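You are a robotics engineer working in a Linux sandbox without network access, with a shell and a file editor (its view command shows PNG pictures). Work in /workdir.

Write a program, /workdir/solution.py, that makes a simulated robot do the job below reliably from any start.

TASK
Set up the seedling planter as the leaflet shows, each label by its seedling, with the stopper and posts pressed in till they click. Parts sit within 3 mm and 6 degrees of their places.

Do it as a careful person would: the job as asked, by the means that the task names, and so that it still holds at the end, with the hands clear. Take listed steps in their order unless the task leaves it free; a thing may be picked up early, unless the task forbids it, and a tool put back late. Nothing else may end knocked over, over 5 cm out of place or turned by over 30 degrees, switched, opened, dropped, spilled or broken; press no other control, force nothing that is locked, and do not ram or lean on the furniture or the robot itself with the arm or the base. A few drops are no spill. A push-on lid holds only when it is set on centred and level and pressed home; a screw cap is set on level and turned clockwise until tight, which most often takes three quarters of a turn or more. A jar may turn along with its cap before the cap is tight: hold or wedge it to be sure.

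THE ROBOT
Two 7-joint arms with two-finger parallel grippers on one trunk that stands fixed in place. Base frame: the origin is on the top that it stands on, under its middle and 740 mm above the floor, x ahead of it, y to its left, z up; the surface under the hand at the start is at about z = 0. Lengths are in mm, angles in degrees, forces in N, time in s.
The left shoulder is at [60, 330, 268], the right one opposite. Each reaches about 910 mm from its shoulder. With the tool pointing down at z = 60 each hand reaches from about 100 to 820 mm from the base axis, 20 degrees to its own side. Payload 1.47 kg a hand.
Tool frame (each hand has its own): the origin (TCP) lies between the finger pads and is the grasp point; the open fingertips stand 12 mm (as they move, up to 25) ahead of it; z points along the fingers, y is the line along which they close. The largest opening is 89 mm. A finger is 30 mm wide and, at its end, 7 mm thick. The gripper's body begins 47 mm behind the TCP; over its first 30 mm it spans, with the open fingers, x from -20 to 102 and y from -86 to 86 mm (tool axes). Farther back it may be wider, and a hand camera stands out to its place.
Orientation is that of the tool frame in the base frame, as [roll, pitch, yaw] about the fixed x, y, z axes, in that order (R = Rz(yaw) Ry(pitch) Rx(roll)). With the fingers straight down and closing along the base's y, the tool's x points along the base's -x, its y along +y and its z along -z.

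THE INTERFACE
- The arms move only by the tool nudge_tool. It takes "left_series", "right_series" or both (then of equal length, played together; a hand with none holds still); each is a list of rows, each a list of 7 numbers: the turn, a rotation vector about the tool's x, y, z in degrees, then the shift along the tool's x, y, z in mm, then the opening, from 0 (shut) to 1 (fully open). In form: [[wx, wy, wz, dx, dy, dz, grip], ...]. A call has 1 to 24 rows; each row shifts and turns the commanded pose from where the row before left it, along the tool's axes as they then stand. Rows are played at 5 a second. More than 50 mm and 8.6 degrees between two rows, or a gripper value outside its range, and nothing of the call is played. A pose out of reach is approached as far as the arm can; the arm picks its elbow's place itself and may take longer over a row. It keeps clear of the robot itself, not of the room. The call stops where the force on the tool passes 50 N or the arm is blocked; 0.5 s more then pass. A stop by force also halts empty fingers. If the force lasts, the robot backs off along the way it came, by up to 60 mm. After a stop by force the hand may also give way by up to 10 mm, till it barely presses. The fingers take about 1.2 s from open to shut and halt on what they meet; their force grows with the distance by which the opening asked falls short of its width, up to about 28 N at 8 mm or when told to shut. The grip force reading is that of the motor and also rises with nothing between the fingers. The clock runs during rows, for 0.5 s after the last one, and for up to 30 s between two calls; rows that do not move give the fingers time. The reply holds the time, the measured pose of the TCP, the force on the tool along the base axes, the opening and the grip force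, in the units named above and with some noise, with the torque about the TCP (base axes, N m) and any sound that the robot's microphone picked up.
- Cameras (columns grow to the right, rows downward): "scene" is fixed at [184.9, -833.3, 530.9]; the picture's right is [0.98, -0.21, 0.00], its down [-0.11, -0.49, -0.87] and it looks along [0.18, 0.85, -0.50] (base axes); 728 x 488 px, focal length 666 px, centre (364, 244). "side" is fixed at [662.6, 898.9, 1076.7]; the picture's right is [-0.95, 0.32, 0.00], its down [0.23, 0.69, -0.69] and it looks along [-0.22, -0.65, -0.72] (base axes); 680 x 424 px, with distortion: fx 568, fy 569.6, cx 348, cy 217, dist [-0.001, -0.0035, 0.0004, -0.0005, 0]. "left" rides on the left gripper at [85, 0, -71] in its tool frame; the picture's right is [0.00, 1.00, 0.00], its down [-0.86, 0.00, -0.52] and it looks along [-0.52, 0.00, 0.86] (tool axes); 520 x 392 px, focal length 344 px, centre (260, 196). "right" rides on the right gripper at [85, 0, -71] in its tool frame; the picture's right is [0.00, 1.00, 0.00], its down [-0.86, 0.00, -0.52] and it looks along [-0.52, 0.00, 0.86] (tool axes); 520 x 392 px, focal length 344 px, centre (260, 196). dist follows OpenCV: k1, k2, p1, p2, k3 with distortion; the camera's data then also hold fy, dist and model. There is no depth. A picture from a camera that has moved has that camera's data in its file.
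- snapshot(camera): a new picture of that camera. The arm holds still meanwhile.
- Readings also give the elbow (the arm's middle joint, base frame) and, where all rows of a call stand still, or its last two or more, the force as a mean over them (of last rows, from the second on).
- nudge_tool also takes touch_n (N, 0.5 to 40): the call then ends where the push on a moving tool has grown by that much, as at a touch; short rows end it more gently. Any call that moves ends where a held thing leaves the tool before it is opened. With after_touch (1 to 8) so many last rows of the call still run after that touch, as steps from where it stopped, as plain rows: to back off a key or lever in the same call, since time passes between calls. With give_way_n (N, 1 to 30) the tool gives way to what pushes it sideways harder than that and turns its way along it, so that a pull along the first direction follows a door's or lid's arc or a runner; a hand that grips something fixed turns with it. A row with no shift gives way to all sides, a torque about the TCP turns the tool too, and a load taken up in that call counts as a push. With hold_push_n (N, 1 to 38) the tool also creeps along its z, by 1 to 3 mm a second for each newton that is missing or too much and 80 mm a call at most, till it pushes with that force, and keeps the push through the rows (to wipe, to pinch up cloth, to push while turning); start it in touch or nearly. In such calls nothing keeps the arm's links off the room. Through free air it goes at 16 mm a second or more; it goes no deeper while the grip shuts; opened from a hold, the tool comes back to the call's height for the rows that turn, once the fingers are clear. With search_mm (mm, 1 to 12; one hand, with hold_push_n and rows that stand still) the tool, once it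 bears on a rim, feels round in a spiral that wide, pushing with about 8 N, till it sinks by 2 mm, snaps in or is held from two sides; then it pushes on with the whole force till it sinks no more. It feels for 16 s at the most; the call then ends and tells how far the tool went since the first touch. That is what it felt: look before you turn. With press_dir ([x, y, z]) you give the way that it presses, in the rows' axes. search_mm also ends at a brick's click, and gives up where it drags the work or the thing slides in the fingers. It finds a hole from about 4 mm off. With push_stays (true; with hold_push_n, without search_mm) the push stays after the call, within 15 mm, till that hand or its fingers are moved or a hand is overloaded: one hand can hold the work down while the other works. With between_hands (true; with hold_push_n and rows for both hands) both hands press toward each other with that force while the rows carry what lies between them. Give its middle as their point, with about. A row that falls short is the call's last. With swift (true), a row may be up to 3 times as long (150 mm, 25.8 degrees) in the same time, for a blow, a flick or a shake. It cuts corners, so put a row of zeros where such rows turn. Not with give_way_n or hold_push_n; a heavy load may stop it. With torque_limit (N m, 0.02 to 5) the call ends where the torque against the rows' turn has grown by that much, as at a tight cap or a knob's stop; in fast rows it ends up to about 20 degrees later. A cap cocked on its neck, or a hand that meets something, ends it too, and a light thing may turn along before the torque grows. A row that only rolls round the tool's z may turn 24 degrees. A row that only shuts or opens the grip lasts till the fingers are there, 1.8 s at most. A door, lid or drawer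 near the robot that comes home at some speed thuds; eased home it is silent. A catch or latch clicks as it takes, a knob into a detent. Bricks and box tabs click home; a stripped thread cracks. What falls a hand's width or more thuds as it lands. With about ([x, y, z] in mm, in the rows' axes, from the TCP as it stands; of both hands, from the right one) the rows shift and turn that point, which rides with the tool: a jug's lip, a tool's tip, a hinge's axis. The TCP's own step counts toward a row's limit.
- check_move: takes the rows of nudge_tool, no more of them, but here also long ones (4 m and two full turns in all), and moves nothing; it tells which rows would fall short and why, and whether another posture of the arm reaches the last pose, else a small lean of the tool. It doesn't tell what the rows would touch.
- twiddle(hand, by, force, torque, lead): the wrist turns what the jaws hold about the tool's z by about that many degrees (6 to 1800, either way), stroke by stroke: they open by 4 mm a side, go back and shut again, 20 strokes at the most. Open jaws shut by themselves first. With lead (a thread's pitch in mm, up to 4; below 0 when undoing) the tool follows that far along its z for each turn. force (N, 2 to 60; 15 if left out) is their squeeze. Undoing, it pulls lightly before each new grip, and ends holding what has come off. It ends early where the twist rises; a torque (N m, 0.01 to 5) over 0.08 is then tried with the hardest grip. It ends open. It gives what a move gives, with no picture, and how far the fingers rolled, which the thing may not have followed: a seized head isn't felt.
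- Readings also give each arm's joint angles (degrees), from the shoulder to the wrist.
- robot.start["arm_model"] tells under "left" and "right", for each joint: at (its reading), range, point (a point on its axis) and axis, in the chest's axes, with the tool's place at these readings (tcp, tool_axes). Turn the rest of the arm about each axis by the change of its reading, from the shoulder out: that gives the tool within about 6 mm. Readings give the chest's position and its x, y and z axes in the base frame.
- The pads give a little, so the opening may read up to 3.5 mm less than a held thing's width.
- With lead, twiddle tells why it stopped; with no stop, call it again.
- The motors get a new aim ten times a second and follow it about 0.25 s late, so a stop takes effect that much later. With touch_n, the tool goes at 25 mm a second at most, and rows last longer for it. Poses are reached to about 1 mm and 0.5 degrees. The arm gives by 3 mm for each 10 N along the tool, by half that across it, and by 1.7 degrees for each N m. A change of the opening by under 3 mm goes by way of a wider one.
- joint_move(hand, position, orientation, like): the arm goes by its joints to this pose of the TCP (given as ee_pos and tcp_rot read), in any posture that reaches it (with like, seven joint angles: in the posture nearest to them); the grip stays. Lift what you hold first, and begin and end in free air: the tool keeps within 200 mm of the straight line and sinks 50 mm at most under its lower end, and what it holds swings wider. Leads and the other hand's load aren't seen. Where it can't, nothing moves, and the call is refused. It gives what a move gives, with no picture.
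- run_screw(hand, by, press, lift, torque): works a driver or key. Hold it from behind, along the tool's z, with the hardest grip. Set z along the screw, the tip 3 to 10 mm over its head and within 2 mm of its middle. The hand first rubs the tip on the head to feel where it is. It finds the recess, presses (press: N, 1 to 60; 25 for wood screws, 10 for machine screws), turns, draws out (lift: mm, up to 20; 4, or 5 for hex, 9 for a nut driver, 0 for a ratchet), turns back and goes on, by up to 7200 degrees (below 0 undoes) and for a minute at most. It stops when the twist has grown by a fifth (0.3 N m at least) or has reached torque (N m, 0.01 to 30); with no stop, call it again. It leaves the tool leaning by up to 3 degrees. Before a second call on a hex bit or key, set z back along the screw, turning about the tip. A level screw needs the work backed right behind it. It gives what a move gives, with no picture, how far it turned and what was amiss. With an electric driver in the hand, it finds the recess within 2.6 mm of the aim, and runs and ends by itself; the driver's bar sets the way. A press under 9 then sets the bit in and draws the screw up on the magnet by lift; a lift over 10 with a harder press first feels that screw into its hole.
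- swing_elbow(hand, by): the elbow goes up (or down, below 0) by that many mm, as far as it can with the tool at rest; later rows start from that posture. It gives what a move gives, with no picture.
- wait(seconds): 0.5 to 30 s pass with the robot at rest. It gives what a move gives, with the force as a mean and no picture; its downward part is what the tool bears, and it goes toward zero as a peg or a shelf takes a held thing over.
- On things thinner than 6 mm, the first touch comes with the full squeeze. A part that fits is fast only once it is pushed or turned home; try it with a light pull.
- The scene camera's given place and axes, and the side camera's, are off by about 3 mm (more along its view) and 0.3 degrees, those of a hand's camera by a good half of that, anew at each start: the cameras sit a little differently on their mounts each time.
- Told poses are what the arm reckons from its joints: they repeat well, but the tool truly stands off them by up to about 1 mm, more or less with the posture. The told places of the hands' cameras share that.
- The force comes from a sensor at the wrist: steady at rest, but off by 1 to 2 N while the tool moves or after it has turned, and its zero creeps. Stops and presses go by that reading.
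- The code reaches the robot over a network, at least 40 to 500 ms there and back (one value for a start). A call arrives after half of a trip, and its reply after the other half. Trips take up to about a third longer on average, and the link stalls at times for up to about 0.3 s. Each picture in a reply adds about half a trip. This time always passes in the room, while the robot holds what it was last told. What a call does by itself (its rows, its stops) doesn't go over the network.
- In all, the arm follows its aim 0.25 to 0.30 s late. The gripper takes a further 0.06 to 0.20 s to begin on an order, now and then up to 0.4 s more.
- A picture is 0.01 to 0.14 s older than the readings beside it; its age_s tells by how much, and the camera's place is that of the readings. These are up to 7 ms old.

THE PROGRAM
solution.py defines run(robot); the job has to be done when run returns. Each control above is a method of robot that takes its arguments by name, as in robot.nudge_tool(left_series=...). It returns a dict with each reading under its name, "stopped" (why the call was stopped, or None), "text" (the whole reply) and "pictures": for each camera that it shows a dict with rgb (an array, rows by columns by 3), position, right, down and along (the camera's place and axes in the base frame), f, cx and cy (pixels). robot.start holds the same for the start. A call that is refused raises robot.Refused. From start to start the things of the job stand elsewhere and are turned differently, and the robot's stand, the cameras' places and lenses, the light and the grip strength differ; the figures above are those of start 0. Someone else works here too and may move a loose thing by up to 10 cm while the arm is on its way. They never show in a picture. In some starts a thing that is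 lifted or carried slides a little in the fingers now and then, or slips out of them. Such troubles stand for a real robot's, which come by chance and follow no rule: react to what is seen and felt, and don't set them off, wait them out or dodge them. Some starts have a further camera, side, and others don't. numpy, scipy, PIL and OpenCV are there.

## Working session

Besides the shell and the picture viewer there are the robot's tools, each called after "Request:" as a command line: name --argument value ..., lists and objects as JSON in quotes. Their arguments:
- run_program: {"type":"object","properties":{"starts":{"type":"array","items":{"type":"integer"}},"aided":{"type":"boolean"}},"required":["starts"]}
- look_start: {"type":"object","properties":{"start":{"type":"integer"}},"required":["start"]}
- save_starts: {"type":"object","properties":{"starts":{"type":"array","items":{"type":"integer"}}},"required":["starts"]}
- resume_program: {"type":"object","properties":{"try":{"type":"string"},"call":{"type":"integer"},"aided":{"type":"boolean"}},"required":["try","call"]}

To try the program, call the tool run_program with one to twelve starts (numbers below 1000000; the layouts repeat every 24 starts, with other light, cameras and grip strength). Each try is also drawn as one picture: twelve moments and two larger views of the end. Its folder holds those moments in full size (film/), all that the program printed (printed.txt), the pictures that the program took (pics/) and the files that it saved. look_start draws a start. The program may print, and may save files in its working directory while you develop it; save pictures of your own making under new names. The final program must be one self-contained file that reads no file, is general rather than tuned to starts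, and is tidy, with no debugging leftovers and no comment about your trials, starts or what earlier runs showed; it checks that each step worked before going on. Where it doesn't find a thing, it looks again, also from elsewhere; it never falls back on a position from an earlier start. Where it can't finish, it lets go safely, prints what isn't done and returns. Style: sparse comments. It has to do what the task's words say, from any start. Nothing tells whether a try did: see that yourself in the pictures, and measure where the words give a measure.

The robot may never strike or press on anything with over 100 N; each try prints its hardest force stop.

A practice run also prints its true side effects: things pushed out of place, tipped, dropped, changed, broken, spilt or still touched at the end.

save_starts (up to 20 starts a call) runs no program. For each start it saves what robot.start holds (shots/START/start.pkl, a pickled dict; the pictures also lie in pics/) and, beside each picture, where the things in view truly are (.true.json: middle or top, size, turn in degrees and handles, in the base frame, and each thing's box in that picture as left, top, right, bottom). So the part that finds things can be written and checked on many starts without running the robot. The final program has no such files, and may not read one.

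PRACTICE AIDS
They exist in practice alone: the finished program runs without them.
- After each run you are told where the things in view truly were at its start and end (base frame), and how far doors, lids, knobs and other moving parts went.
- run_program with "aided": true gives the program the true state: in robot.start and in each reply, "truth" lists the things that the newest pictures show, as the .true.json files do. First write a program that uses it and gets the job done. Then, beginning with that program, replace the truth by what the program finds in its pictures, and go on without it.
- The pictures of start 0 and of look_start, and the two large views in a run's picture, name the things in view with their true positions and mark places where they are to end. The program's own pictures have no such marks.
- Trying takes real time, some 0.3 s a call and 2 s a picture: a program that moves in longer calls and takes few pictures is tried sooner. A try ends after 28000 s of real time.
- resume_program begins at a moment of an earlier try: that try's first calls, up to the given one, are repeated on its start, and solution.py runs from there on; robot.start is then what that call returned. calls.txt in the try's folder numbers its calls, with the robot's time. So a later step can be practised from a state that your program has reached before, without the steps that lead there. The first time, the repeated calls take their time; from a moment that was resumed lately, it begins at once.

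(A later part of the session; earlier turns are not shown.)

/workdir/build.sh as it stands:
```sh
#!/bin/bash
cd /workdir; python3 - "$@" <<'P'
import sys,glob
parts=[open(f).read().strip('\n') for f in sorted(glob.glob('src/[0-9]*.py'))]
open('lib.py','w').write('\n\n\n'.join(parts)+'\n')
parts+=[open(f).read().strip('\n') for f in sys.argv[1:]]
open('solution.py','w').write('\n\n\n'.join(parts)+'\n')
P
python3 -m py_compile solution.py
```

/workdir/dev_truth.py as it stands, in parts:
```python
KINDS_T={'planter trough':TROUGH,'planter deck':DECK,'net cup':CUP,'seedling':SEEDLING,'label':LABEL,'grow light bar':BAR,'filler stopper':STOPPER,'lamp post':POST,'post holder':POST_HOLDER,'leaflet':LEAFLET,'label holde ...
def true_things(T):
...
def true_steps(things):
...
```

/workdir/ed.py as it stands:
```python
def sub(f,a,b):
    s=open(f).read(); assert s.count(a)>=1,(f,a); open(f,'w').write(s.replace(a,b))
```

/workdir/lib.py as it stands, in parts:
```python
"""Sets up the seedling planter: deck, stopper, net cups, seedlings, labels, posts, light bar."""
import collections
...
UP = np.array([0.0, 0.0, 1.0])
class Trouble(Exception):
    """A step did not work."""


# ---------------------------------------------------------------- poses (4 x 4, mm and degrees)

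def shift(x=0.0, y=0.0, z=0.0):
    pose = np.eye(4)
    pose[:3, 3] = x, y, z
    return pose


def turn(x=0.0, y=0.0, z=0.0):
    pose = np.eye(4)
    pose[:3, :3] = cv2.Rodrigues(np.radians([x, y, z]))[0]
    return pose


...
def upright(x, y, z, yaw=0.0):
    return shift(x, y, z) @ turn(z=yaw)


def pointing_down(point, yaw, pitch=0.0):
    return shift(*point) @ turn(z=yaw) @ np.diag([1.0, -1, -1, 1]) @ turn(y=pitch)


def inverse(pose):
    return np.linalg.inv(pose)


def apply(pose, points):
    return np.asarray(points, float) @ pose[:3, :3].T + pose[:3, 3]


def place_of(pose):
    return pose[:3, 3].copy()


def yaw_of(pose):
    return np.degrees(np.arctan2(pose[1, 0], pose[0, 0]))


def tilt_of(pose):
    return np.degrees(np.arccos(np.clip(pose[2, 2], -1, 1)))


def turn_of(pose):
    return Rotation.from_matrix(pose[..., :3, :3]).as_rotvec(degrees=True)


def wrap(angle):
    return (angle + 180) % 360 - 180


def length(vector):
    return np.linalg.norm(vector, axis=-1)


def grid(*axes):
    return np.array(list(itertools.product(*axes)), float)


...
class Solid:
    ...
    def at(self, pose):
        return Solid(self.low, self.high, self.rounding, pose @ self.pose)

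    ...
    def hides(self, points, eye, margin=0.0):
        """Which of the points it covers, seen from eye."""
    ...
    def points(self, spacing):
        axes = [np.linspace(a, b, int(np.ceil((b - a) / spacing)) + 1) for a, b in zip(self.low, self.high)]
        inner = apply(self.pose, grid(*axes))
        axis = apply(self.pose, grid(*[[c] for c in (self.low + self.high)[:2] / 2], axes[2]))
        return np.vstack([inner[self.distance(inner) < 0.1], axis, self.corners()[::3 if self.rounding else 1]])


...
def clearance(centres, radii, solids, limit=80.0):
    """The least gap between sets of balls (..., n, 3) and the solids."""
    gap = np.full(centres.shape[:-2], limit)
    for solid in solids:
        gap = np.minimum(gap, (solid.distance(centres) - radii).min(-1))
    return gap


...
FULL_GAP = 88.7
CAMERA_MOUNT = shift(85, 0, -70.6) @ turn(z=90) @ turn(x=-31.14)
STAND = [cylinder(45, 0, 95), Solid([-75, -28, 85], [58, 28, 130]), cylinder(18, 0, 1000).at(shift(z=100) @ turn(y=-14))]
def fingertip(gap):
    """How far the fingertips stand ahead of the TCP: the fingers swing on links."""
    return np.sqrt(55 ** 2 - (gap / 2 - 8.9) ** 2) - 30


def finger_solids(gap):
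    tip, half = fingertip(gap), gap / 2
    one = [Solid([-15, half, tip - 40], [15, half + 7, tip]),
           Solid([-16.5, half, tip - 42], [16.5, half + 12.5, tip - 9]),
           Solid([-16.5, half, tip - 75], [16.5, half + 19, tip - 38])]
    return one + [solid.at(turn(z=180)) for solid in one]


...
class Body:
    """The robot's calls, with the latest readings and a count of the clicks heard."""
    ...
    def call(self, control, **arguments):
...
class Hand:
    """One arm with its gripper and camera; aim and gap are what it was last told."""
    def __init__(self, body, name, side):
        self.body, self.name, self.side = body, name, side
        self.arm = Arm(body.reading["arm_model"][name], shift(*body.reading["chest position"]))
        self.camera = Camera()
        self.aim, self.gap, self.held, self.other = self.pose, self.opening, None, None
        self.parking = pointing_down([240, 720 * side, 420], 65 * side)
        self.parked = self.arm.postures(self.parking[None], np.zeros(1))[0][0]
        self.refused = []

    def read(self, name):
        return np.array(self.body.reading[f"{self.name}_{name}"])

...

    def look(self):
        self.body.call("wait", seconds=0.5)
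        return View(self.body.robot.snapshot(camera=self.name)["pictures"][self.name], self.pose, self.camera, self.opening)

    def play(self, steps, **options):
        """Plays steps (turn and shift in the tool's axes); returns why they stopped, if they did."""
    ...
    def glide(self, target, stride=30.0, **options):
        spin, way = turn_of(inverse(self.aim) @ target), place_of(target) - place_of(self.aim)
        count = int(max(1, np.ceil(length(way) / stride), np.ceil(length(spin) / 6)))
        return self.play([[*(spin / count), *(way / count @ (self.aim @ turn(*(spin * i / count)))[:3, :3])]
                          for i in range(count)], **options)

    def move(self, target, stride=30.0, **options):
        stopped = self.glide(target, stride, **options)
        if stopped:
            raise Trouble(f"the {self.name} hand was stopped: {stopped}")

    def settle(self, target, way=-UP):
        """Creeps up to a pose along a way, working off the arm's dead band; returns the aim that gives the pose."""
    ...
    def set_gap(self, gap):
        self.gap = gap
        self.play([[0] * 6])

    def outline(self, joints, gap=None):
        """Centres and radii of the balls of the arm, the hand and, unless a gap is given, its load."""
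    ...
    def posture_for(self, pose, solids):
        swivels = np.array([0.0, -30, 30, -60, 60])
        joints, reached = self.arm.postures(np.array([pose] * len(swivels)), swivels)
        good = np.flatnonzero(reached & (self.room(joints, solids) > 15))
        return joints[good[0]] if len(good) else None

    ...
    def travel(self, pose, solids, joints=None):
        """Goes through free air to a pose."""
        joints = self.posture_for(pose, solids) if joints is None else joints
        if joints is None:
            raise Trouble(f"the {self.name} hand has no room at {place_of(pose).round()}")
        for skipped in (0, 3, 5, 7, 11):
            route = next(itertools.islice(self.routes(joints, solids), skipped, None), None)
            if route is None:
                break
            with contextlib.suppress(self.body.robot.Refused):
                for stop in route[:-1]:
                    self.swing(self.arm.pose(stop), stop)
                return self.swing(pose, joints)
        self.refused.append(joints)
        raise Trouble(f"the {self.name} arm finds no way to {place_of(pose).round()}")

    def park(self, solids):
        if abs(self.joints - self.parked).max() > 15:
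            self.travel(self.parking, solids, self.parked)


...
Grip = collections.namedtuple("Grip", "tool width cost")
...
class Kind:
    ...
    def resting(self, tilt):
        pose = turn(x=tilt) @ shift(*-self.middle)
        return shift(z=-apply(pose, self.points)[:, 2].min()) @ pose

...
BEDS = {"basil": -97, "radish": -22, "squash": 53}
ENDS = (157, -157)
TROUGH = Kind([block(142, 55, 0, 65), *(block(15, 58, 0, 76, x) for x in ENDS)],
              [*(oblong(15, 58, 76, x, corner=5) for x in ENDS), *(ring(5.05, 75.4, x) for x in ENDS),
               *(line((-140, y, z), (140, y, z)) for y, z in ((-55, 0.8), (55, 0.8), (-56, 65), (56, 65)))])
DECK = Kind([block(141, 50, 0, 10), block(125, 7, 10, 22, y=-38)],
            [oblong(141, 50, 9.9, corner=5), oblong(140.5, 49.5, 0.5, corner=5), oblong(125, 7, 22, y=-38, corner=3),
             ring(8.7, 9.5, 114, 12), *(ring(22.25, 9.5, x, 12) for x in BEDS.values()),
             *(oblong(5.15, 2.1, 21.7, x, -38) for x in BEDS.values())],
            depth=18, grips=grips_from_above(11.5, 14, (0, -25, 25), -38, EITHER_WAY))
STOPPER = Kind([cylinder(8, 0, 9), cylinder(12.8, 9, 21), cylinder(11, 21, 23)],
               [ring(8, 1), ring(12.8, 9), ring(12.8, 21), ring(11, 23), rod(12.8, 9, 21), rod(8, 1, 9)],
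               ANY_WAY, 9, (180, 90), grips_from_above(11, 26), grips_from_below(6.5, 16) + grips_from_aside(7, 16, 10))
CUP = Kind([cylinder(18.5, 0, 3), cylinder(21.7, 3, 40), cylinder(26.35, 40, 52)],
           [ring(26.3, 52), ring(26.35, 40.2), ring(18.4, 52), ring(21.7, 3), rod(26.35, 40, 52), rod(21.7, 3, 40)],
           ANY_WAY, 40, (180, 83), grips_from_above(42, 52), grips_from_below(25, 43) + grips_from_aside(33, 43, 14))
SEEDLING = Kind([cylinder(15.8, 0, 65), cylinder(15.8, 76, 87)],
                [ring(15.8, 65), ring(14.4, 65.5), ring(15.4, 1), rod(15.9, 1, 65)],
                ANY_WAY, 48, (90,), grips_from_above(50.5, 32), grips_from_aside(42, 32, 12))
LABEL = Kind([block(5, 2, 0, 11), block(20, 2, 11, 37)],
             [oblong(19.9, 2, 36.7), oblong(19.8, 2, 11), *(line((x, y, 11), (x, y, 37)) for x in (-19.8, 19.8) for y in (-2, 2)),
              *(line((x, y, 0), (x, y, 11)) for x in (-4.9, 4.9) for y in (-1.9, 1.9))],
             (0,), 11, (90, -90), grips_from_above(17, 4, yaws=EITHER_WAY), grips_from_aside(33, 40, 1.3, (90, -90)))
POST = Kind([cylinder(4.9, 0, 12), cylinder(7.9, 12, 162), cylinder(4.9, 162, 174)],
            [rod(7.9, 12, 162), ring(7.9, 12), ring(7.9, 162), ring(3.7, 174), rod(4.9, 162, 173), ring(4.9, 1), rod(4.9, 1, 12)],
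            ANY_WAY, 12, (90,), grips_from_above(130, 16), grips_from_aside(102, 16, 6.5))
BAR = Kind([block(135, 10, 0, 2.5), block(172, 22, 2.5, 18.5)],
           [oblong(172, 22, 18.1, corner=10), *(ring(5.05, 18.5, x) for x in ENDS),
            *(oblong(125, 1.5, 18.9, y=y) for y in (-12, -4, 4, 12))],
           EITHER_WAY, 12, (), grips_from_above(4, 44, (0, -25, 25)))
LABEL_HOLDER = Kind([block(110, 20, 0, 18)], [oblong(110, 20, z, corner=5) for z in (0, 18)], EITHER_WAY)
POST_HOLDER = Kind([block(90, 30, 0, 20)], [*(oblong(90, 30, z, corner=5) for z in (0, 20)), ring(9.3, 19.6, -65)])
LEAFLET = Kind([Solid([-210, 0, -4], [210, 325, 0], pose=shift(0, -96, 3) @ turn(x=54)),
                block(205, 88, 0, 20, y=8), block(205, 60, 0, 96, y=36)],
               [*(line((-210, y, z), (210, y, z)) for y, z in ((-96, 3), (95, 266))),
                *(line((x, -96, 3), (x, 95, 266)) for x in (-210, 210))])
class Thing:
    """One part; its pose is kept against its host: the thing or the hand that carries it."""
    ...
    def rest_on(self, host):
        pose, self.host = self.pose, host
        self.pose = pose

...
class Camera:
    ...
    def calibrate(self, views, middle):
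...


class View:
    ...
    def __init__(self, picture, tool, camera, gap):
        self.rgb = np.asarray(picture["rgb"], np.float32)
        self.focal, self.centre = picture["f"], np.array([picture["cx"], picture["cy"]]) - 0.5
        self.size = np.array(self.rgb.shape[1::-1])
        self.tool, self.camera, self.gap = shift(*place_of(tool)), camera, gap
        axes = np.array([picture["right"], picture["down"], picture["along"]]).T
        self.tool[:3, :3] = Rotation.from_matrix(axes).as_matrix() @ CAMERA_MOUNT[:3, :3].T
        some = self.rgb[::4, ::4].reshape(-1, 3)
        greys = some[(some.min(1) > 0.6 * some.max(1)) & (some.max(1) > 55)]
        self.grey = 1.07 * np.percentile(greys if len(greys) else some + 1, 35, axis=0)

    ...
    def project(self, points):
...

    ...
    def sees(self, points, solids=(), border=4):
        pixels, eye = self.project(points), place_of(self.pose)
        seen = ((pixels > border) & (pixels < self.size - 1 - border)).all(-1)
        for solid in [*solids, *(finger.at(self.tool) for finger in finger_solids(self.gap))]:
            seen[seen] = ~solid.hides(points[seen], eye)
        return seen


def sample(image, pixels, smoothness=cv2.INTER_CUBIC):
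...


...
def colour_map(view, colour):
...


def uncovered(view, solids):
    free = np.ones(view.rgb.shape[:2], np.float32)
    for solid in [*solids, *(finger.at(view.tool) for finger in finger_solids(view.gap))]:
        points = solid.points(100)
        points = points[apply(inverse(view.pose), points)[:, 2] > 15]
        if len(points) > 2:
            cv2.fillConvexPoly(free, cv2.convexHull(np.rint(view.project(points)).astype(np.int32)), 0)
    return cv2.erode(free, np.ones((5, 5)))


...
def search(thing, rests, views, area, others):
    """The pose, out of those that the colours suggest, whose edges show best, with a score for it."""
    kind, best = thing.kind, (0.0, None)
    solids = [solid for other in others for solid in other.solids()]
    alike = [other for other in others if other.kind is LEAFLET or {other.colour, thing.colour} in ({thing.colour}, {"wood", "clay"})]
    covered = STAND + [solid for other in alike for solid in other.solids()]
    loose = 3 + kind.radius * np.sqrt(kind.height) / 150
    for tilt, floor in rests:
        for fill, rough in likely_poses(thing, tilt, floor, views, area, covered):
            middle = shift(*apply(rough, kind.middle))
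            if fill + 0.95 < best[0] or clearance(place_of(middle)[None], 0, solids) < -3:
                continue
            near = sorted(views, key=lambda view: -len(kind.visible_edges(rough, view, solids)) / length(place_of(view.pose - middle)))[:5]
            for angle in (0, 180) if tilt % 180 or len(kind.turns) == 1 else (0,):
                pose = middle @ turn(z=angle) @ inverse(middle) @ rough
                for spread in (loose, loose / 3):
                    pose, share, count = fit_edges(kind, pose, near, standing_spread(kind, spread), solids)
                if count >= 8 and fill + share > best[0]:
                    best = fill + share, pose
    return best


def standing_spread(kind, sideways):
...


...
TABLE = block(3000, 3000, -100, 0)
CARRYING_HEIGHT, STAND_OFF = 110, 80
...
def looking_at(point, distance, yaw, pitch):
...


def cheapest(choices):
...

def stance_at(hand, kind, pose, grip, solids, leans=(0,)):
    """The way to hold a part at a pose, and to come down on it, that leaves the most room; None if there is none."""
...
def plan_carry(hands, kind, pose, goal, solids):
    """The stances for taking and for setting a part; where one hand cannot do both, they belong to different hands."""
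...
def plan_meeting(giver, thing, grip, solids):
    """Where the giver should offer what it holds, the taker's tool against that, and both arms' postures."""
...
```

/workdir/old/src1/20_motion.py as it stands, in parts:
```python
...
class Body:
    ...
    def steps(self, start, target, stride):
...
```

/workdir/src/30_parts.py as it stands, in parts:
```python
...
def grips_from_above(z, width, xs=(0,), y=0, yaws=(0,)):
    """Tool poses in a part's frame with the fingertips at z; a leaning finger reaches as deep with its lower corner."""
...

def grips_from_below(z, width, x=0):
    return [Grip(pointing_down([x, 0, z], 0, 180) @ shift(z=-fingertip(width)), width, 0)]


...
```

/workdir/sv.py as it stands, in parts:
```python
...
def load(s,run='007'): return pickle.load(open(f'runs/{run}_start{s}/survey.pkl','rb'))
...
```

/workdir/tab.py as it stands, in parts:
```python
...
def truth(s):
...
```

```bash
cd /workdir && python3 - <<'E'
from ed import sub
f='src/50_finding.py'
sub(f,"            if fill + 0.95 < best[0] or clearance(place_of(middle)[None], 0, solids) < -3:\n                continue","            if fill + 0.95 < best[0]:\n                break")
sub(f,"if count >= 8 and fill + share > best[0]:","if count >= 8 and fill + share > best[0] and clearance(apply(pose, [kind.middle]), 0, solids) > -3:")
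sub(f,"[*solids, *(finger.at(view.tool) for finger in finger_solids(view.gap))]","[*solids, *view.screens]")
f='src/40_seeing.py'
sub(f,"[*solids, *(finger.at(self.tool) for finger in finger_solids(self.gap))]","[*solids, *self.screens]")
sub(f,"self.tool, self.camera, self.gap = shift(*place_of(tool)), camera, gap","self.tool, self.camera = shift(*place_of(tool)), camera")
sub(f,"        some = self.rgb","        self.screens = [finger.at(self.tool) for finger in finger_solids(gap)]\n        some = self.rgb")
open('src/50_finding.py','a').write('''

def colour_share(colour, points, views, solids):
    """How much of the colour the views show at the points; None if they are hidden."""
    seen = [(view, points[view.sees(points, solids)]) for view in views]
    values = [sample(colour_map(view, colour), view.project(shown)) for view, shown in seen if len(shown)]
    return np.concatenate(values).mean() if values else None


def plate_is_in_front(pose, views, solids):
    """Whether the name plate is on the -y wall of a trough at this pose; None if neither wall shows."""
    votes = []
    for side in (-1, 1):
        facing = [view for view in views if side * apply(inverse(pose), place_of(view.pose))[1] > 55 + 0.3 * view.pose[2, 3]]
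        middle, beside = (colour_share("clay", apply(pose, grid(xs, [56 * side], (27, 31, 35))), facing, solids)
                          for xs in (range(-45, 46, 5), (-110, -95, -80, 80, 95, 110)))
        if middle is not None and beside is not None:
            votes.append(side * (middle - 0.5 * beside))
    return sum(votes) > 0 if abs(sum(votes)) > 0.2 else None
''')
open('src/60_planning.py','a').write('''

def vantages(hand, points, distance, pitch, solids):
    """Poses and postures that show the points best, each from another side."""
    screens = finger_solids(hand.opening) + [solid.at(hand.held.local) for solid in (hand.held.kind.solids if hand.held else ())]
    choices = []
    for yaw, aside in itertools.product(range(0, 360, 30), (0, -130, 130) if hand.held else (0,)):
        pose = looking_at(points.mean(0), distance, yaw, pitch) @ shift(y=aside)
        joints = hand.posture_for(pose, solids)
        if joints is not None:
            local = apply(inverse(pose @ CAMERA_MOUNT), points)
            seen = (abs(local[:, :2]) < local[:, 2:] * [0.72, 0.54]).all(1)
            for solid in [*(screen.at(pose) for screen in screens), *STAND, *hand.arm.column]:
                seen &= ~solid.hides(points, place_of(pose @ CAMERA_MOUNT))
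            choices.append((abs(joints - hand.joints).max() / 2000 - seen.mean(), yaw, pose, joints))
    while choices:
        _, yaw, pose, joints = cheapest(choices)
        yield pose, joints
        choices = [choice for choice in choices if abs(wrap(choice[1] - yaw)) > 80]
''')
E
cat > src/70_scene.py <<'E'
# ---------------------------------------------------------------- keeping track of the table

WHOLE_TABLE, FAR_SIDE = ((-150, -850), (850, 850)), ((350, -850), (950, 850))
SWEEP = [(300, 640, 80, 31), (430, 430, 0, 31), (330, 150, -10, 0), (330, 130, -90, 31),
         (370, 170, -150, 0), (400, 400, -100, -10), (380, 380, 120, -10)]


class Lost(Trouble):
    def __init__(self, thing):
        super().__init__(f"the {thing.name} is not where it was")
        self.thing = thing


class Scene:
    def __init__(self, hands):
        self.hands = hands
        self.trough, self.deck = Thing("trough", TROUGH, "clay"), Thing("deck", DECK, "white")
        self.stopper, self.bar = Thing("stopper", STOPPER, "blue"), Thing("light bar", BAR, "white")
        self.cups = [Thing("net cup", CUP, "black") for _ in BEDS]
        self.posts = [Thing("post", POST, "metal") for _ in ENDS]
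        self.labels = [Thing(f"{plant} label", LABEL, plant) for plant in BEDS]
        self.seedlings = [Thing(f"{plant} seedling", SEEDLING, plant) for plant in BEDS]
        self.standing = [Thing("leaflet", LEAFLET, "white"), self.trough, self.deck, self.bar,
                         Thing("label holder", LABEL_HOLDER, "wood"), Thing("post holder", POST_HOLDER, "wood"),
                         self.stopper, *self.cups, *self.seedlings]

    def others(self, *but):
        return [thing for thing in self.standing + self.posts + self.labels
                if thing.local is not None and thing not in but and thing.host not in self.hands]

    def solids(self, *but):
        return [solid for thing in self.others(*but) for solid in thing.solids()]

    def obstacles(self):
        """What a travelling arm keeps clear of; low things may have been moved anywhere."""
        all_known = all(thing.local is not None for thing in self.standing)
        return [TABLE.at(shift(z=CARRYING_HEIGHT - 20 if all_known else 190)), *self.solids()]

    def go(self, hand, pose, joints=None):
        hand.other.park(self.obstacles())
        hand.travel(pose, self.obstacles(), joints)

    def look(self, hand):
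        view = hand.look()
        if hand.held:
            self.measure_load(hand, view)
            view.screens += hand.held.solids()
        return view

    def look_at(self, hand, points, distance, pitch, count):
        views = []
        hand.other.park(self.obstacles())
        for pose, joints in itertools.islice(vantages(hand, points, distance, pitch, self.obstacles()), count):
            with contextlib.suppress(NoWay):
                self.go(hand, pose, joints)
                views.append(self.look(hand))
        return views

    def sweep(self, hand, lap):
        views = []
        for x, y, yaw, pitch in SWEEP:
            with contextlib.suppress(NoWay):
                self.go(hand, looking_at([x - 50 * lap, (y + 30 * lap) * hand.side, 0], 520, (yaw + 35 * lap) * hand.side, pitch))
                views.append(self.look(hand))
        return views

    def survey(self):
        for lap in range(3):
            views = []
            for hand in self.hands:
                own = self.sweep(hand, lap)
                if lap == 0:
                    hand.camera.calibrate(own, (330, 300 * hand.side))
                views += own
            missing = [thing.name for thing in self.standing
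                       if not self.find(thing, views, FAR_SIDE if thing.kind is LEAFLET else WHOLE_TABLE) and thing.local is None]
            if not missing:
                return
        raise Trouble("not found: " + ", ".join(missing))

    def find(self, thing, views, area, fallen=False):
        """Looks for a thing anew in the views; returns whether it was found."""
        kind = thing.kind
        others = [other for other in self.others(thing) if thing not in (other.host, other.host and other.host.host)]
        tilts = [0, *(kind.falls if fallen or kind in (STOPPER, CUP) else ())]
        floors = [0] + [self.deck.pose[2, 3] + 10] * (fallen and kind not in (DECK, BAR))
        score, pose = search(thing, list(itertools.product(tilts, floors)), views, area, others)
        if score < 0.78:
            return False
        solids = [solid for other in others for solid in other.solids()]
        if kind is TROUGH:
            forward = plate_is_in_front(pose, views, solids)
            if forward is None and thing.local is None:
                return False
            if not (pose[:3, 0] @ thing.pose[:3, 0] > 0 if forward is None else forward):
                pose = pose @ turn(z=180)
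        if kind is LABEL_HOLDER and pose[0, 1] < 0:
            pose = pose @ turn(z=180)
        if thing.local is None and not self.fill_holder(thing, pose, views, solids):
            return False
        thing.host, thing.local = None, pose
        return True

    def fill_holder(self, holder, pose, views, solids):
        """Finds what stands in a holder; returns whether it is all there."""
        slots = {}
        if holder.kind is LABEL_HOLDER:
            faces = {x: apply(pose, grid(x + np.arange(-14, 15, 7), [0], (25, 31, 38))) for x in (-80, 0, 80)}
            for label in self.labels:
                share, x = max((colour_share(label.colour, face, views, solids) or 0, x) for x, face in faces.items())
                slots[label] = share, shift(x, 0, 7)
        if holder.kind is POST_HOLDER:
            for post, x in zip(self.posts, (65, 0)):
                slots[post] = fit_edges(POST, pose @ shift(x, 0, 8), views, (1, 1, 1, 0.5, 0.5, 0.1), solids)[1], shift(x, 0, 8)
        if any(share < 0.25 for share, _ in slots.values()):
            return False
        for thing, (_, local) in slots.items():
            thing.host, thing.local = holder, local
        return True

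    def seek(self, thing, fallen):
        """Finds a thing that was moved or fell: first around its last place, then all over the table."""
        spot = place_of(thing.pose) * [1, 1, 0]
        around = spot + grid((-120, 0, 120), (-120, 0, 120), [20])
        for hand in sorted(self.hands, key=lambda hand: length(hand.arm.shoulder - spot) + 300 * bool(hand.held)):
            if not hand.held:
                hand.set_gap(FULL_GAP)
            views = self.look_at(hand, around, 440, 0 if hand.held else 12, 3)
            if views and self.find(thing, views, (spot[:2] - 300, spot[:2] + 300), fallen):
                return
        for lap in range(2):
            if self.find(thing, [view for hand in self.hands for view in self.sweep(hand, lap)], WHOLE_TABLE, True):
                return
        raise Trouble(f"the {thing.name} cannot be found")

    def measure(self, thing, views):
        """Refines the pose of a thing, and of what carries it, from close by."""
        solids = self.solids(thing)
        if thing.host and thing.kind is not DECK:
            self.measure(thing.host, views)
            pose, share, _ = fit_edges(thing.kind, thing.pose, views, (0.5, 0.5, 0.3, 0.5, 0.5, 1), self.solids(thing))
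            if share > 0.4:
                thing.pose = pose
            return
        for sideways in (2, 8):
            pose, share, count = fit_edges(thing.kind, thing.pose, views, standing_spread(thing.kind, sideways), solids)
            if share > 0.55 and count >= 8:
                base = thing.host or thing
                base.pose = pose @ inverse(thing.pose) @ base.pose
                return
        raise Lost(thing.host or thing)

    def measure_load(self, hand, view):
        """Checks that the fingers still hold their part, and finds how it sits in them."""
        thing, pads = hand.held, view.tool @ shift(z=15)
        if hand.opening < 0.6 * hand.width:
            raise Trouble(f"the {thing.name} slipped out")
        fits = [fit_edges(thing.kind, view.tool @ hand.hold, [view], spread, frame=pads)
                for spread in ((0.6, 0.6, 0.6, 0.5, 0.5, 0.4), (4, 1, 4, 3, 6, 2))]
        slid = fits[1][2] > fits[0][2] + 2 and fits[1][1] > fits[0][1] + 0.1
        thing.local = inverse(view.tool) @ fits[int(slid)][0]
        if slid:
            hand.hold = thing.local
E
cat > src/80_job.py <<'E'
# ---------------------------------------------------------------- the job

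def grasp(hand, thing, width):
    hand.set_gap(0)
    if abs(hand.opening - width) > min(3.5, width / 2):
        hand.set_gap(max(hand.opening, width) + 12)
        raise Lost(thing)
    thing.rest_on(hand)
    hand.held, hand.hold, hand.width = thing, thing.local, width


def release(hand, host=None):
    if hand.held.host is hand:
        hand.held.rest_on(host)
    hand.held, hand.aim = None, hand.pose
    hand.set_gap(hand.width + 10)


def press(hand, force):
    hand.play([[0] * 6] * 6, hold_push_n=force, give_way_n=3, press_dir=(-hand.aim[2, :3]).tolist())
    hand.aim = hand.pose


def pecks(kind):
    """Sideways offsets, in the seat's axes, at which to feel for a hole."""
    if kind is BAR:
        return [(0, 0), *((side * x, 0) for x in (1.5, 3, 4.5) for side in (1, -1))]
    return [(0, 0), *((r * np.cos(a), r * np.sin(a)) for r, first in ((1.2, 0), (2.2, 30)) for a in np.radians(range(first, 360, 60)))]


class Job:
    def __init__(self, robot):
        self.body = Body(robot)
        self.hands = self.body.hands
        self.scene = scene = Scene(self.hands)
        self.steps = [(scene.deck, scene.trough, shift(z=58)),
                      (scene.stopper, scene.deck, shift(114, 12, 1)),
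                      *((cup, scene.deck, shift(x, 12, -30)) for cup, x in zip(scene.cups, BEDS.values())),
                      *((seedling, cup, shift(z=4)) for seedling, cup in zip(scene.seedlings, scene.cups)),
                      *((label, scene.deck, shift(x, -38, 11)) for label, x in zip(scene.labels, BEDS.values())),
                      *((post, scene.trough, shift(x, 0, 64)) for post, x in zip(scene.posts, ENDS)),
                      (scene.bar, scene.trough, shift(z=223.5))]

    def work(self):
        for hand in self.hands:
            hand.glide(shift(z=max(380 - hand.aim[2, 3], 0)) @ hand.aim, 45)
        self.withdraw()
        self.scene.survey()
        while self.steps:
            self.install(*self.steps[0])
            print(f"The {self.steps.pop(0)[0].name} is in place.")

    def withdraw(self):
        for hand in sorted(self.hands, key=lambda hand: -hand.side * hand.pose[1, 3]):
            with contextlib.suppress(Trouble):
                hand.park(self.scene.obstacles())

    def install(self, thing, host, seat):
        lost = []
        for _ in range(8):
            try:
                while lost:
                    self.scene.seek(*lost[-1])
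                    lost.pop()
                if thing.host not in self.hands:
                    self.fetch(thing, host.pose @ seat)
                return self.put(thing, host, seat)
            except Trouble as trouble:
                print(f"Setting the {thing.name}: {trouble}.")
                if isinstance(trouble, Lost):
                    lost.append((trouble.thing, trouble.thing is thing))
                for hand in self.hands:
                    if hand.held and hand.has_dropped():
                        release(hand)
                        lost.append((thing, True))
                    self.rise(hand)
        raise Trouble(f"the {thing.name} could not be set")

    def rise(self, hand):
        """Lifts a hand straight up till it is free to travel."""
        for _ in range(8):
            if clearance(*hand.outline(hand.joints), self.scene.obstacles()) > 15:
                break
            hand.glide(shift(z=30) @ hand.aim, 8)

    def fetch(self, thing, goal):
        plan = plan_carry(self.hands, thing.kind, thing.pose, goal, self.scene.solids(thing))
        if not plan:
            raise Trouble("no hand has room for it")
        take, leave = plan
        self.take(thing, take)
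        if leave.hand is not take.hand:
            self.hand_over(thing, leave.grip)

    def take(self, thing, stance):
        hand, scene, width = stance.hand, self.scene, stance.grip.width
        grip = inverse(thing.pose) @ stance.tool
        hand.set_gap(width + 2 * np.clip(stance.room + 3, 5, 9))
        scene.go(hand, stance.lift @ stance.tool, stance.joints)
        for height in (35, 0):
            before = thing.pose
            scene.measure(thing, [scene.look(hand)])
            if thing.kind.round:
                thing.pose = thing.pose @ turn(z=yaw_of(inverse(thing.pose) @ before))
            tool = thing.pose @ grip
            if length(place_of(tool - stance.tool)) > 4 + stance.room / 2:
                raise Trouble("it has shifted")
            if height:
                hand.move(shift(z=height + 30) @ tool, 20)
                hand.move(shift(z=height) @ tool, 5, touch_n=5)
        hand.move(shift(z=-18) @ hand.settle(shift(z=18) @ tool), 4, touch_n=5)
        grasp(hand, thing, width)
        hand.move(shift(z=20) @ hand.aim, 4)
        hand.move(stance.lift @ tool, 15)
        scene.look(hand)

    def hand_over(self, thing, grip):
        """Passes a part that lay the wrong way up to the other hand, which takes it by its top."""
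        giver, taker, scene = thing.host, thing.host.other, self.scene
        taker.set_gap(grip.width + 16)
        for giving, giver_joints, tool, taker_joints in plan_meeting(giver, thing, grip, scene.obstacles())[:5]:
            with contextlib.suppress(NoWay):
                scene.go(giver, giving, giver_joints)
                taker.travel(thing.pose @ tool @ shift(z=-STAND_OFF), scene.obstacles(), taker_joints)
                break
        else:
            raise Trouble("the hands cannot meet")
        scene.look(giver)
        fingers = [finger.at(giver.pose) for finger in finger_solids(giver.opening)]
        try:
            for distance, spread in ((30, 2), (0, 1)):
                pose, share, _ = fit_edges(thing.kind, thing.pose, [taker.look()], (spread, spread, spread / 2, 0.3, 0.3, 0.3), fingers)
                if share > 0.4:
                    thing.pose = pose
                taker.move(thing.pose @ tool @ shift(z=-distance), 5, touch_n=5)
            grasp(taker, thing, grip.width)
            release(giver)
        finally:
            taker.glide(taker.aim @ shift(z=-STAND_OFF - 40), 10)
        giver.park(scene.obstacles())

    def put(self, thing, host, seat):
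        hand, scene, kind = thing.host, self.scene, thing.kind
        stance = stance_at(hand, kind, host.pose @ seat, Grip(inverse(thing.local), hand.width, 0), scene.solids())
        if not stance:
            self.set_aside(hand)
            raise Trouble("it sits badly in the fingers")
        seat = seat @ turn(z=15 * round(yaw_of(inverse(host.pose @ seat) @ stance.tool @ thing.local) / 15))
        views = []
        if kind in (DECK, BAR):
            views = scene.look_at(hand, apply(host.pose, grid(ENDS, (-50, 0, 50), [76])), 380, 0, 2)
        scene.go(hand, stance.lift @ stance.tool, stance.joints)
        scene.measure(host, views + [scene.look(hand)])
        if length(place_of(host.pose @ seat @ inverse(thing.local) - stance.tool)) > 15:
            raise Trouble("its place has shifted")
        clicks = self.body.clicks
        self.lower(hand, kind, host.pose @ seat)
        for force in (10, 16) if kind in (STOPPER, POST) else ():
            if self.body.clicks == clicks:
                press(hand, force)
        release(hand, host)
        hand.move(stance.lift @ hand.aim, 12)
        if kind in (STOPPER, POST) and self.body.clicks == clicks:
            self.press_home(hand, thing)
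        self.check(hand, thing, seat)

    def lower(self, hand, kind, goal):
        """Lowers the held part into its seat, feeling for the hole if it meets the rim."""
        tool, entry = goal @ inverse(hand.held.local), shift(z=kind.depth + 3)
        hand.move(shift(z=20) @ entry @ tool, 15)
        aim = inverse(entry) @ hand.settle(entry @ tool)
        for x, y in pecks(kind):
            beside = shift(*goal[:3, :2] @ [x, y]) @ aim
            if x or y:
                hand.move(shift(z=3) @ entry @ beside, 3)
            hand.glide(shift(z=-4) @ beside, 2.5, touch_n=4)
            if hand.has_dropped():
                raise Trouble("it slipped out")
            if 2.5 < hand.pose[2, 3] - tool[2, 3] < kind.depth - 2:
                press(hand, 8)
            if hand.pose[2, 3] - tool[2, 3] < (4 if kind in (STOPPER, POST) else 2.5):
                return
        hand.move(shift(z=50) @ entry @ aim, 10)
        raise Trouble("it does not go in")

    def press_home(self, hand, thing):
        """Presses on top of a part with the shut fingertips."""
        above = hand.aim
        top = pointing_down(apply(thing.pose, UP * thing.kind.height), yaw_of(above)) @ shift(z=-fingertip(0))
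        hand.set_gap(0)
        hand.move(shift(z=8) @ top, 10)
        hand.glide(shift(z=-6) @ top, 2, touch_n=4)
        press(hand, 30)
        hand.move(above, 10)

    def check(self, hand, thing, seat):
        """Looks whether a part that was let go sits in its seat."""
        thing.local = seat
        views = [self.scene.look(hand)]
        self.scene.measure(thing.host, views) if thing.kind not in (DECK, BAR) else None
        pose, share, count = fit_edges(thing.kind, thing.pose, views, (0.8, 0.8, 4, 2, 2, 1), self.scene.solids(thing))
        off = inverse(thing.pose) @ pose
        if share < 0.4 or length(apply(off, thing.kind.middle) - thing.kind.middle) > 2.5 or tilt_of(off) > 4:
            thing.host, thing.local = None, pose
            raise Lost(thing) if share < 0.4 else Trouble("it is not seated")

    def set_aside(self, hand):
        """Lays what a hand holds on a clear part of the table."""
        thing, scene = hand.held, self.scene
        kind, solids, grip = thing.kind, scene.solids(), Grip(inverse(thing.local), hand.width, 0)
        tilts = [0, *kind.falls][kind in (LABEL, POST):]
        spots = sorted(grid(range(200, 501, 50), range(-450, 451, 50), (0, 90, 180, 270)), key=lambda spot: length(spot[:2] - [330, 100 * hand.side]))
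        for (x, y, yaw), tilt in itertools.product(spots, tilts):
            pose = upright(x, y, 0, yaw) @ kind.resting(tilt)
            stance = clearance(apply(pose, kind.points), 0, solids) > 30 and stance_at(hand, kind, pose, grip, solids)
            if stance:
                scene.go(hand, stance.lift @ stance.tool, stance.joints)
                hand.glide(shift(z=-3) @ stance.tool, 4, touch_n=3)
                release(hand)
                return hand.move(stance.lift @ hand.aim, 12)
        raise Trouble(f"there is no room to put the {thing.name} down")

    def finish(self):
        for hand in self.hands:
            if hand.held:
                with contextlib.suppress(Trouble):
                    self.set_aside(hand)
            self.rise(hand)
        self.withdraw()


def run(robot):
    job = Job(robot)
    try:
        job.work()
    except Trouble as trouble:
        print(f"Stopping: {trouble}. Not done: " + ", ".join(thing.name for thing, _, _ in job.steps) + ".")
    job.finish()
E
python3 - <<'E'
from ed import sub
sub('src/00_geometry.py','''    """A step did not work."""
''','''    """A step did not work."""


class NoWay(Trouble):
    """An arm cannot get to a pose."""
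''')
f='src/20_motion.py'
sub(f,'raise Trouble(f"the {self.name} hand has no room','raise NoWay(f"the {self.name} hand has no room')
sub(f,'raise Trouble(f"the {self.name} arm finds no way','raise NoWay(f"the {self.name} arm finds no way')
sub(f,"self.aim, self.gap, self.held, self.other = self.pose, self.opening, None, None","self.aim, self.gap, self.other = self.pose, self.opening, None\n        self.held, self.hold, self.width = None, None, 0.0")
sub(f,"    def look(self):",'''    def has_dropped(self):
        self.body.call("wait", seconds=0.5)
        return self.opening < self.width - min(5, self.width / 2)

    def look(self):''')
sub('src/70_scene.py','''        if hand.opening < 0.6 * hand.width:''','''        if hand.has_dropped():''')
E
cat > dev_log.py <<'E'
import pickle, time, traceback, sys
np.set_printoptions(precision=2, suppress=True, linewidth=200)
_call = Body.call
_N = dict(call=0, pic=0); _FITS = []; _VIEWS = {}
def _logged(self, control, **a):
    hand = a.get('hand') or ('left' if 'left_series' in a else 'right' if 'right_series' in a else getattr(self, '_h', 'left'))
    self._h = hand
    opt = {k: v for k, v in a.items() if k not in ('hand', 'left_series', 'right_series', 'like', 'orientation', 'position', 'press_dir', 'seconds')}
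    rows = a.get(hand + '_series')
    what = f"{len(rows)}x{np.sum(rows, 0)[:6].round(1)} g{rows[-1][6] * 88.7:.0f}" if rows else np.round(a.get('position', []), 1)
    try:
        out = _call(self, control, **a)
    except self.robot.Refused as e:
        print('  # REFUSED', control, hand, what, np.round(a.get('like', [])), e); raise
    L = self.reading
    extra = [l for l in L['text'].split('\n') if not l.startswith(('left_', 'right_', 'chest', 'clock')) and 'joints allow' not in l]
    print(f"  # {L['clock']} {control[:5]} {hand[0]} {what} {opt or ''} -> {L[hand + '_ee_pos']} {L[hand + '_tcp_rot']} F{L[hand + '_wrist_force']} T{L[hand + '_wrist_torque']} o{L[hand + '_opening']}/{L[hand + '_grasp_force']}", np.round(L[hand + '_joint angles']) if control == 'joint_move' else '', extra or '')
    return out
Body.call = _logged
_KN = {id(v): k for k, v in list(globals().items()) if isinstance(v, Kind)}
_look = Hand.look
def _look2(self):
    v = _look(self); _N['pic'] += 1; v.n = _N['pic']; v.hand = self.name; _VIEWS[v.n] = v; print('PIC', v.n, self.name); return v
Hand.look = _look2
_fit = fit_edges
def _pack(solids): return [(s.low, s.high, s.rounding, s.pose) for s in solids]
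def fit_edges(kind, pose, views, spread, solids=(), frame=None):
    out = _fit(kind, pose, views, spread, solids, frame); who = sys._getframe(1).f_code.co_name
    if who != 'search':
        F = shift(*apply(pose, kind.middle)) if frame is None else frame; d = inverse(F) @ out[0] @ inverse(pose) @ F
        print('FIT', len(_FITS), who, _KN[id(kind)], [v.n for v in views][:3], spread[0], place_of(d).round(1), turn_of(d).round(1), round(out[1], 2), out[2])
        _FITS.append(dict(kind=_KN[id(kind)], who=who, pose=pose, views=[v.n for v in views], screens=[_pack(v.screens) for v in views], spread=spread, solids=_pack(solids), frame=frame, out=out))
    return out
_search = search
def search(thing, rests, views, area, others):
    out = _search(thing, rests, views, area, others)
    print('SEARCH', len(_FITS), thing.name, [v.n for v in views][:3], round(out[0], 2), *([place_of(out[1]).round(), round(yaw_of(out[1])), round(tilt_of(out[1]))] if out[0] else []))
    _FITS.append(dict(who='search', kind=_KN[id(thing.kind)], colour=thing.colour, rests=rests, area=area, views=[v.n for v in views], screens=[_pack(v.screens) for v in views], others=[(_KN[id(o.kind)], o.colour, o.pose) for o in others], out=out))
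    return out
_lower = Job.lower
def _lower2(self, hand, kind, goal):
    print('LOWER', _KN[id(kind)], hand.name, place_of(goal).round(1), 'tool', (place_of(goal @ inverse(hand.held.local)) + UP * hand.camera.table).round(1)); return _lower(self, hand, kind, goal)
Job.lower = _lower2
_run = run
def run(robot):
    try: _run(robot)
    except Exception: print('EXC', traceback.format_exc())
    pickle.dump(dict(fits=_FITS, views={n: dict(hand=v.hand, tool=v.tool, mount=v.camera.mount, tint=v.camera.tint, grey=v.grey) for n, v in _VIEWS.items()}), open('log.pkl', 'wb'))
    print(' ' * 3000)
E
./build.sh dev_log.py; cat > t_plan.py <<'E'
from lib import *
exec(open('dev_truth.py').read())
import pickle,tab,time,sys,types
def body(s): return Body(types.SimpleNamespace(start=pickle.load(open(f'shots/{s}/start.pkl','rb'))))
if __name__=='__main__':
 for s in range(int(sys.argv[1]),24,2):
    b=body(s); things=true_things(tab.truth(s)); out=[]; t0=time.time()
    for th,host,seat in true_steps(things):
        sol=[x for t in things if t is not th for x in t.solids()]
        p=plan_carry(b.hands,th.kind,th.pose,host.pose@seat,sol)
        out.append(th.name.split()[-1][:2]+':'+(p[0].hand.name[0]+(p[1].hand.name[0] if p[0].hand is not p[1].hand else '')+f"{p[0].cost+p[1].cost:.0f}"+(f"/{p[1].grip.cost:.0f}" if p[1].grip.cost else '') if p else 'NONE'))
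        th.host=host; th.local=seat
    print(s,' '.join(out),round(time.time()-t0),flush=True)
E
export OMP_NUM_THREADS=1 OPENBLAS_NUM_THREADS=1; python3 t_plan.py 0 & python3 t_plan.py 1; wait
```

```text
0 de:l8 st:l20/8 cu:r10 cu:l17 cu:r11 se:r11 se:r8 se:l8 la:r12 la:r11 la:r11 po:l7 po:l6 ba:r8 5
1 de:l19/8 st:l11 cu:r11 cu:r10 cu:r23/8 se:r8 se:r7 se:l8 la:r11 la:r12 la:r12 po:l7 po:l6 ba:r8 6
2 de:l25 st:NONE cu:l10 cu:r13 cu:r23/8 se:r9 se:r8 se:l8 la:r11 la:r11 la:r11 po:l7 po:l7 ba:r8 6
3 de:l10 st:l10 cu:l15 cu:l22/8 cu:l12 se:l8 se:l10 se:l8 la:l15 la:l14 la:r12 po:l7 po:l6 ba:l38/15 7
4 de:l20/8 st:l16 cu:r11 cu:r10 cu:r33/15 se:l9 se:r8 se:l8 la:r11 la:r12 la:r11 po:l7 po:l6 ba:r9 5
5 de:l9 st:l24/8 cu:r10 cu:r32/15 cu:r20/8 se:r8 se:r8 se:r9 la:r12 la:r12 la:r12 po:l9 po:l6 ba:l13 5
6 de:l14 st:l11 cu:r20 cu:r29/8 cu:l16 se:l9 se:r10 se:l7 la:r12 la:r11 la:r11 po:l8 po:l7 ba:r7 7
7 de:l9 st:l10 cu:l19 cu:r10 cu:r14 se:l15 se:l7 se:l8 la:r12 la:r12 la:r12 po:l7 po:l6 ba:r8 6
9 de:l23 st:l32/15 cu:r10 cu:r20/8 cu:r10 se:r7 se:r8 se:r12 la:r12 la:r12 la:r12 po:l11 po:l6 ba:l10 6
8 de:l22/8 st:l12 cu:r13 cu:r10 cu:r35/15 se:r8 se:r7 se:l15 la:r12 la:r12 la:r12 po:l7 po:l7 ba:l46/16 7
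10 de:r7 st:l11 cu:r17 cu:r10 cu:l14 se:l9 se:r11 se:r7 la:r12 la:r12 la:r11 po:l10 po:l7 ba:r15 6
11 de:r21/8 st:l33/15 cu:r10 cu:r32/15 cu:r14 se:l15 se:r26/8 se:l8 la:r12 la:r12 la:r12 po:l7 po:l7 ba:l8 8
12 de:l9 st:l10 cu:r21 cu:l16 cu:l12 se:l8 se:r9 se:r8 la:l14 la:r11 la:r11 po:l7 po:l6 ba:r22/8 7
13 de:l25 st:l13 cu:r12 cu:r25/8 cu:r22/8 se:r33/15 se:r8 se:l14 la:r12 la:r12 la:r11 po:l7 po:l7 ba:r9 10
14 de:l20/8 st:lr12 cu:l11 cu:r11 cu:r24/8 se:r8 se:r8 se:r11 la:r12 la:r12 la:r13 po:l10 po:l6 ba:l47/16 6
16 de:l13 st:l10 cu:l11 cu:l11 cu:r12 se:l8 se:r8 se:r7 la:l14 la:r12 la:r11 po:l8 po:l7 ba:l37/8 6
15 de:l14 st:l11 cu:l11 cu:r18 cu:r24/8 se:l10 se:l8 se:r7 la:r14 la:r11 la:r11 po:l7 po:l6 ba:r13 7
18 de:r15 st:l24/8 cu:r9 cu:l13 cu:r11 se:r13 se:r10 se:r8 la:r12 la:r12 la:r12 po:l9 po:l6 ba:l7 5
17 de:l9 st:l11 cu:r17 cu:r11 cu:l12 se:l7 se:l9 se:l7 la:r14 la:r12 la:r11 po:l7 po:l6 ba:r22 6
20 de:l13 st:l11 cu:l17 cu:l15 cu:r23/8 se:l9 se:l9 se:r8 la:l17 la:l17 la:r12 po:l7 po:l7 ba:l11 7
19 de:l27 st:r22 cu:r30/8 cu:r13 cu:r12 se:r18/8 se:r9 se:r11 la:r12 la:r13 la:r13 po:r9 po:l7 ba:l15 7
22 de:l10 st:l34/15 cu:r10 cu:r16 cu:r22/8 se:r11 se:r8 se:r9 la:r12 la:r12 la:r12 po:l10 po:l6 ba:l10 5
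21 de:l7 st:l34/15 cu:r12 cu:l16 cu:r23/8 se:r29/8 se:r12 se:r20/8 la:r12 la:r12 la:r11 po:l8 po:l8 ba:r29 10
23 de:l9 st:l27/8 cu:r22/8 cu:l11 cu:r13 se:r11 se:r8 se:r10 la:r15 la:r13 la:r15 po:l15 po:l7 ba:l7 7
```

```bash
cd /workdir && python3 - <<'E'
from ed import sub
sub('src/30_parts.py','''def grips_from_below(z, width, x=0):
    return [Grip(pointing_down([x, 0, z], 0, 180) @ shift(z=-fingertip(width)), width, 0)]''','''def grips_from_below(z, width):
    return [Grip(turn(x=180) @ grip.tool, width, grip.cost) for grip in grips_from_above(-z, width)]''')
E
./build.sh dev_log.py; cat > t.py <<'E'
from t_plan import *
b=body(2); things=true_things(tab.truth(2)); S=true_steps(things); S[0][0].host=S[0][1]; S[0][0].local=S[0][2]; th,host,seat=S[1]
p=plan_carry(b.hands,th.kind,th.pose,host.pose@seat,[x for t in things if t is not th for x in t.solids()]); print(p and (p[0].cost,p[0].grip.cost,p[0].room,p[1].cost))
for n in 'STOPPER CUP SEEDLING LABEL POST'.split():
  k=globals()[n]
  for g in k.handles:
    h=b.hands[1]; t=Thing(n,k,None); t.host=h; t.local=inverse(g.tool); h.held=t; b.reading['left_opening']=g.width; b.reading['right_joint angles']=h.other.parked; t0=time.time()
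    m=plan_meeting(h,t,k.grips[0],[TABLE.at(shift(z=90))]+[x for t in things for x in t.solids()]); print(n,round(tilt_of(g.tool)),g.cost,len(m),m and (m[0][1].round(),m[0][3].round()),round(time.time()-t0,1))
print(b.hands[0].parked.round(),b.hands[1].parked.round())
E
python3 t.py | sed 's/array//g'
```

```text
(np.float64(11.043797959938033), 7.5, np.float64(53.88507922526817), np.float64(5.45721390107353))
STOPPER 0 0.0 85 (([ 42.,   7.,   0., 151., 143., 119.,  19.]), ([ -9., -42.,   0., 122.,  46., 104.,   1.])) 0.4
STOPPER 15 7.5 95 (([  11.,   20.,    0.,  138.,  103.,  121., -117.]), ([ 16., -29.,   0., 127.,  45.,  74.,  51.])) 0.4
STOPPER 15 7.5 96 (([ 11.,  20.,   0., 138., 103., 121.,  63.]), ([ 16., -29.,   0., 127.,  45.,  74., -39.])) 0.4
STOPPER 30 15.0 102 (([ 30.,  21.,   0., 126., 106., 126., -75.]), ([ -9., -42.,   0., 122.,  46., 104.,  91.])) 0.4
STOPPER 30 15.0 98 (([  9.,  17.,   0., 131.,  91., 115.,  68.]), ([ 16., -29.,   0., 127.,  45.,  74., -39.])) 0.4
STOPPER 90 0 41 (([ 19.,  16.,   0.,  94.,  48., 108.,  89.]), ([ 16., -29.,   0., 127.,  45.,  74., -39.])) 0.4
STOPPER 90 10 21 (([ 29., -23.,   0., 135.,  49.,  55., -86.]), ([ 16., -29.,   0., 127.,  45.,  74.,  96.])) 0.4
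CUP 0 0.0 109 (([ 19.,  22.,   0., 144., 121., 129., 107.]), ([ 11., -29.,   0., 123.,  45.,  79., -85.])) 0.4
CUP 15 7.5 101 (([ 16.,  29.,   0., 130., 105., 131., -76.]), ([ 11., -29.,   0., 123.,  45.,  79.,  95.])) 0.5
CUP 15 7.5 98 (([ 16.,  29.,   0., 130., 105., 131., 104.]), ([ 11., -29.,   0., 123.,  45.,  79., -85.])) 0.5
CUP 30 15.0 101 (([ 32.,  20.,   0., 125., 109., 124., -73.]), ([-15., -40.,   0., 117.,  46., 110.,  88.])) 0.5
CUP 30 15.0 98 (([ 32.,  20.,   0., 125., 109., 124., 107.]), ([-15., -40.,   0., 117.,  46., 110., -92.])) 0.4
CUP 90 0 77 (([ 21.,  16.,   0.,  92.,  49., 108.,  92.]), ([ 11., -29.,   0., 123.,  45.,  79., -40.])) 0.4
CUP 90 10 20 (([ 53., -22.,   0., 124.,  37.,  46., -56.]), ([-15., -40.,   0., 117.,  46., 110.,  88.])) 0.4
SEEDLING 90 0 74 (([ 36.,  11.,   0.,  88.,  57., 102., 108.]), ([-18., -39.,   0., 115.,  47., 112., -47.])) 0.4
SEEDLING 90 10 19 (([ 53., -21.,   0., 122.,  36.,  47., -55.]), ([-18., -39.,   0., 115.,  47., 112.,  88.])) 0.4
LABEL 90 0 17 (([ 20.,  17.,   0.,  89.,  49., 110.,  92.]), ([ 15., -29.,   0., 126.,  45.,  75.,  51.])) 0.3
LABEL 90 10 16 (([ 94.,  -1.,   0., 122., -88.,  94.,  76.]), ([-11., -42.,   0., 121.,  46., 105.,  90.])) 0.3
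LABEL 90 0 14 (([  94.,   -1.,    0.,  122.,  -88.,   94., -104.]), ([-11., -42.,   0., 121.,  46., 105.,  90.])) 0.3
LABEL 90 10 19 (([ 20.,  17.,   0.,  89.,  49., 110., -88.]), ([ 15., -29.,   0., 126.,  45.,  75.,  51.])) 0.4
POST 90 0 49 (([ 37., -18.,   0., 121.,  44.,  55., 108.]), ([ -3., -27.,   0., 111.,  45.,  97., -88.])) 0.4
POST 90 10 49 (([ 55., -15.,   0., 109.,  31.,  50., -47.]), ([-32., -29.,   0.,  97.,  49., 128.,  83.])) 0.4
[-65.  -7.   0.  93.   0.  94.  -0.] [-65.  -7.   0.  93.   0.  94.  -0.]
```

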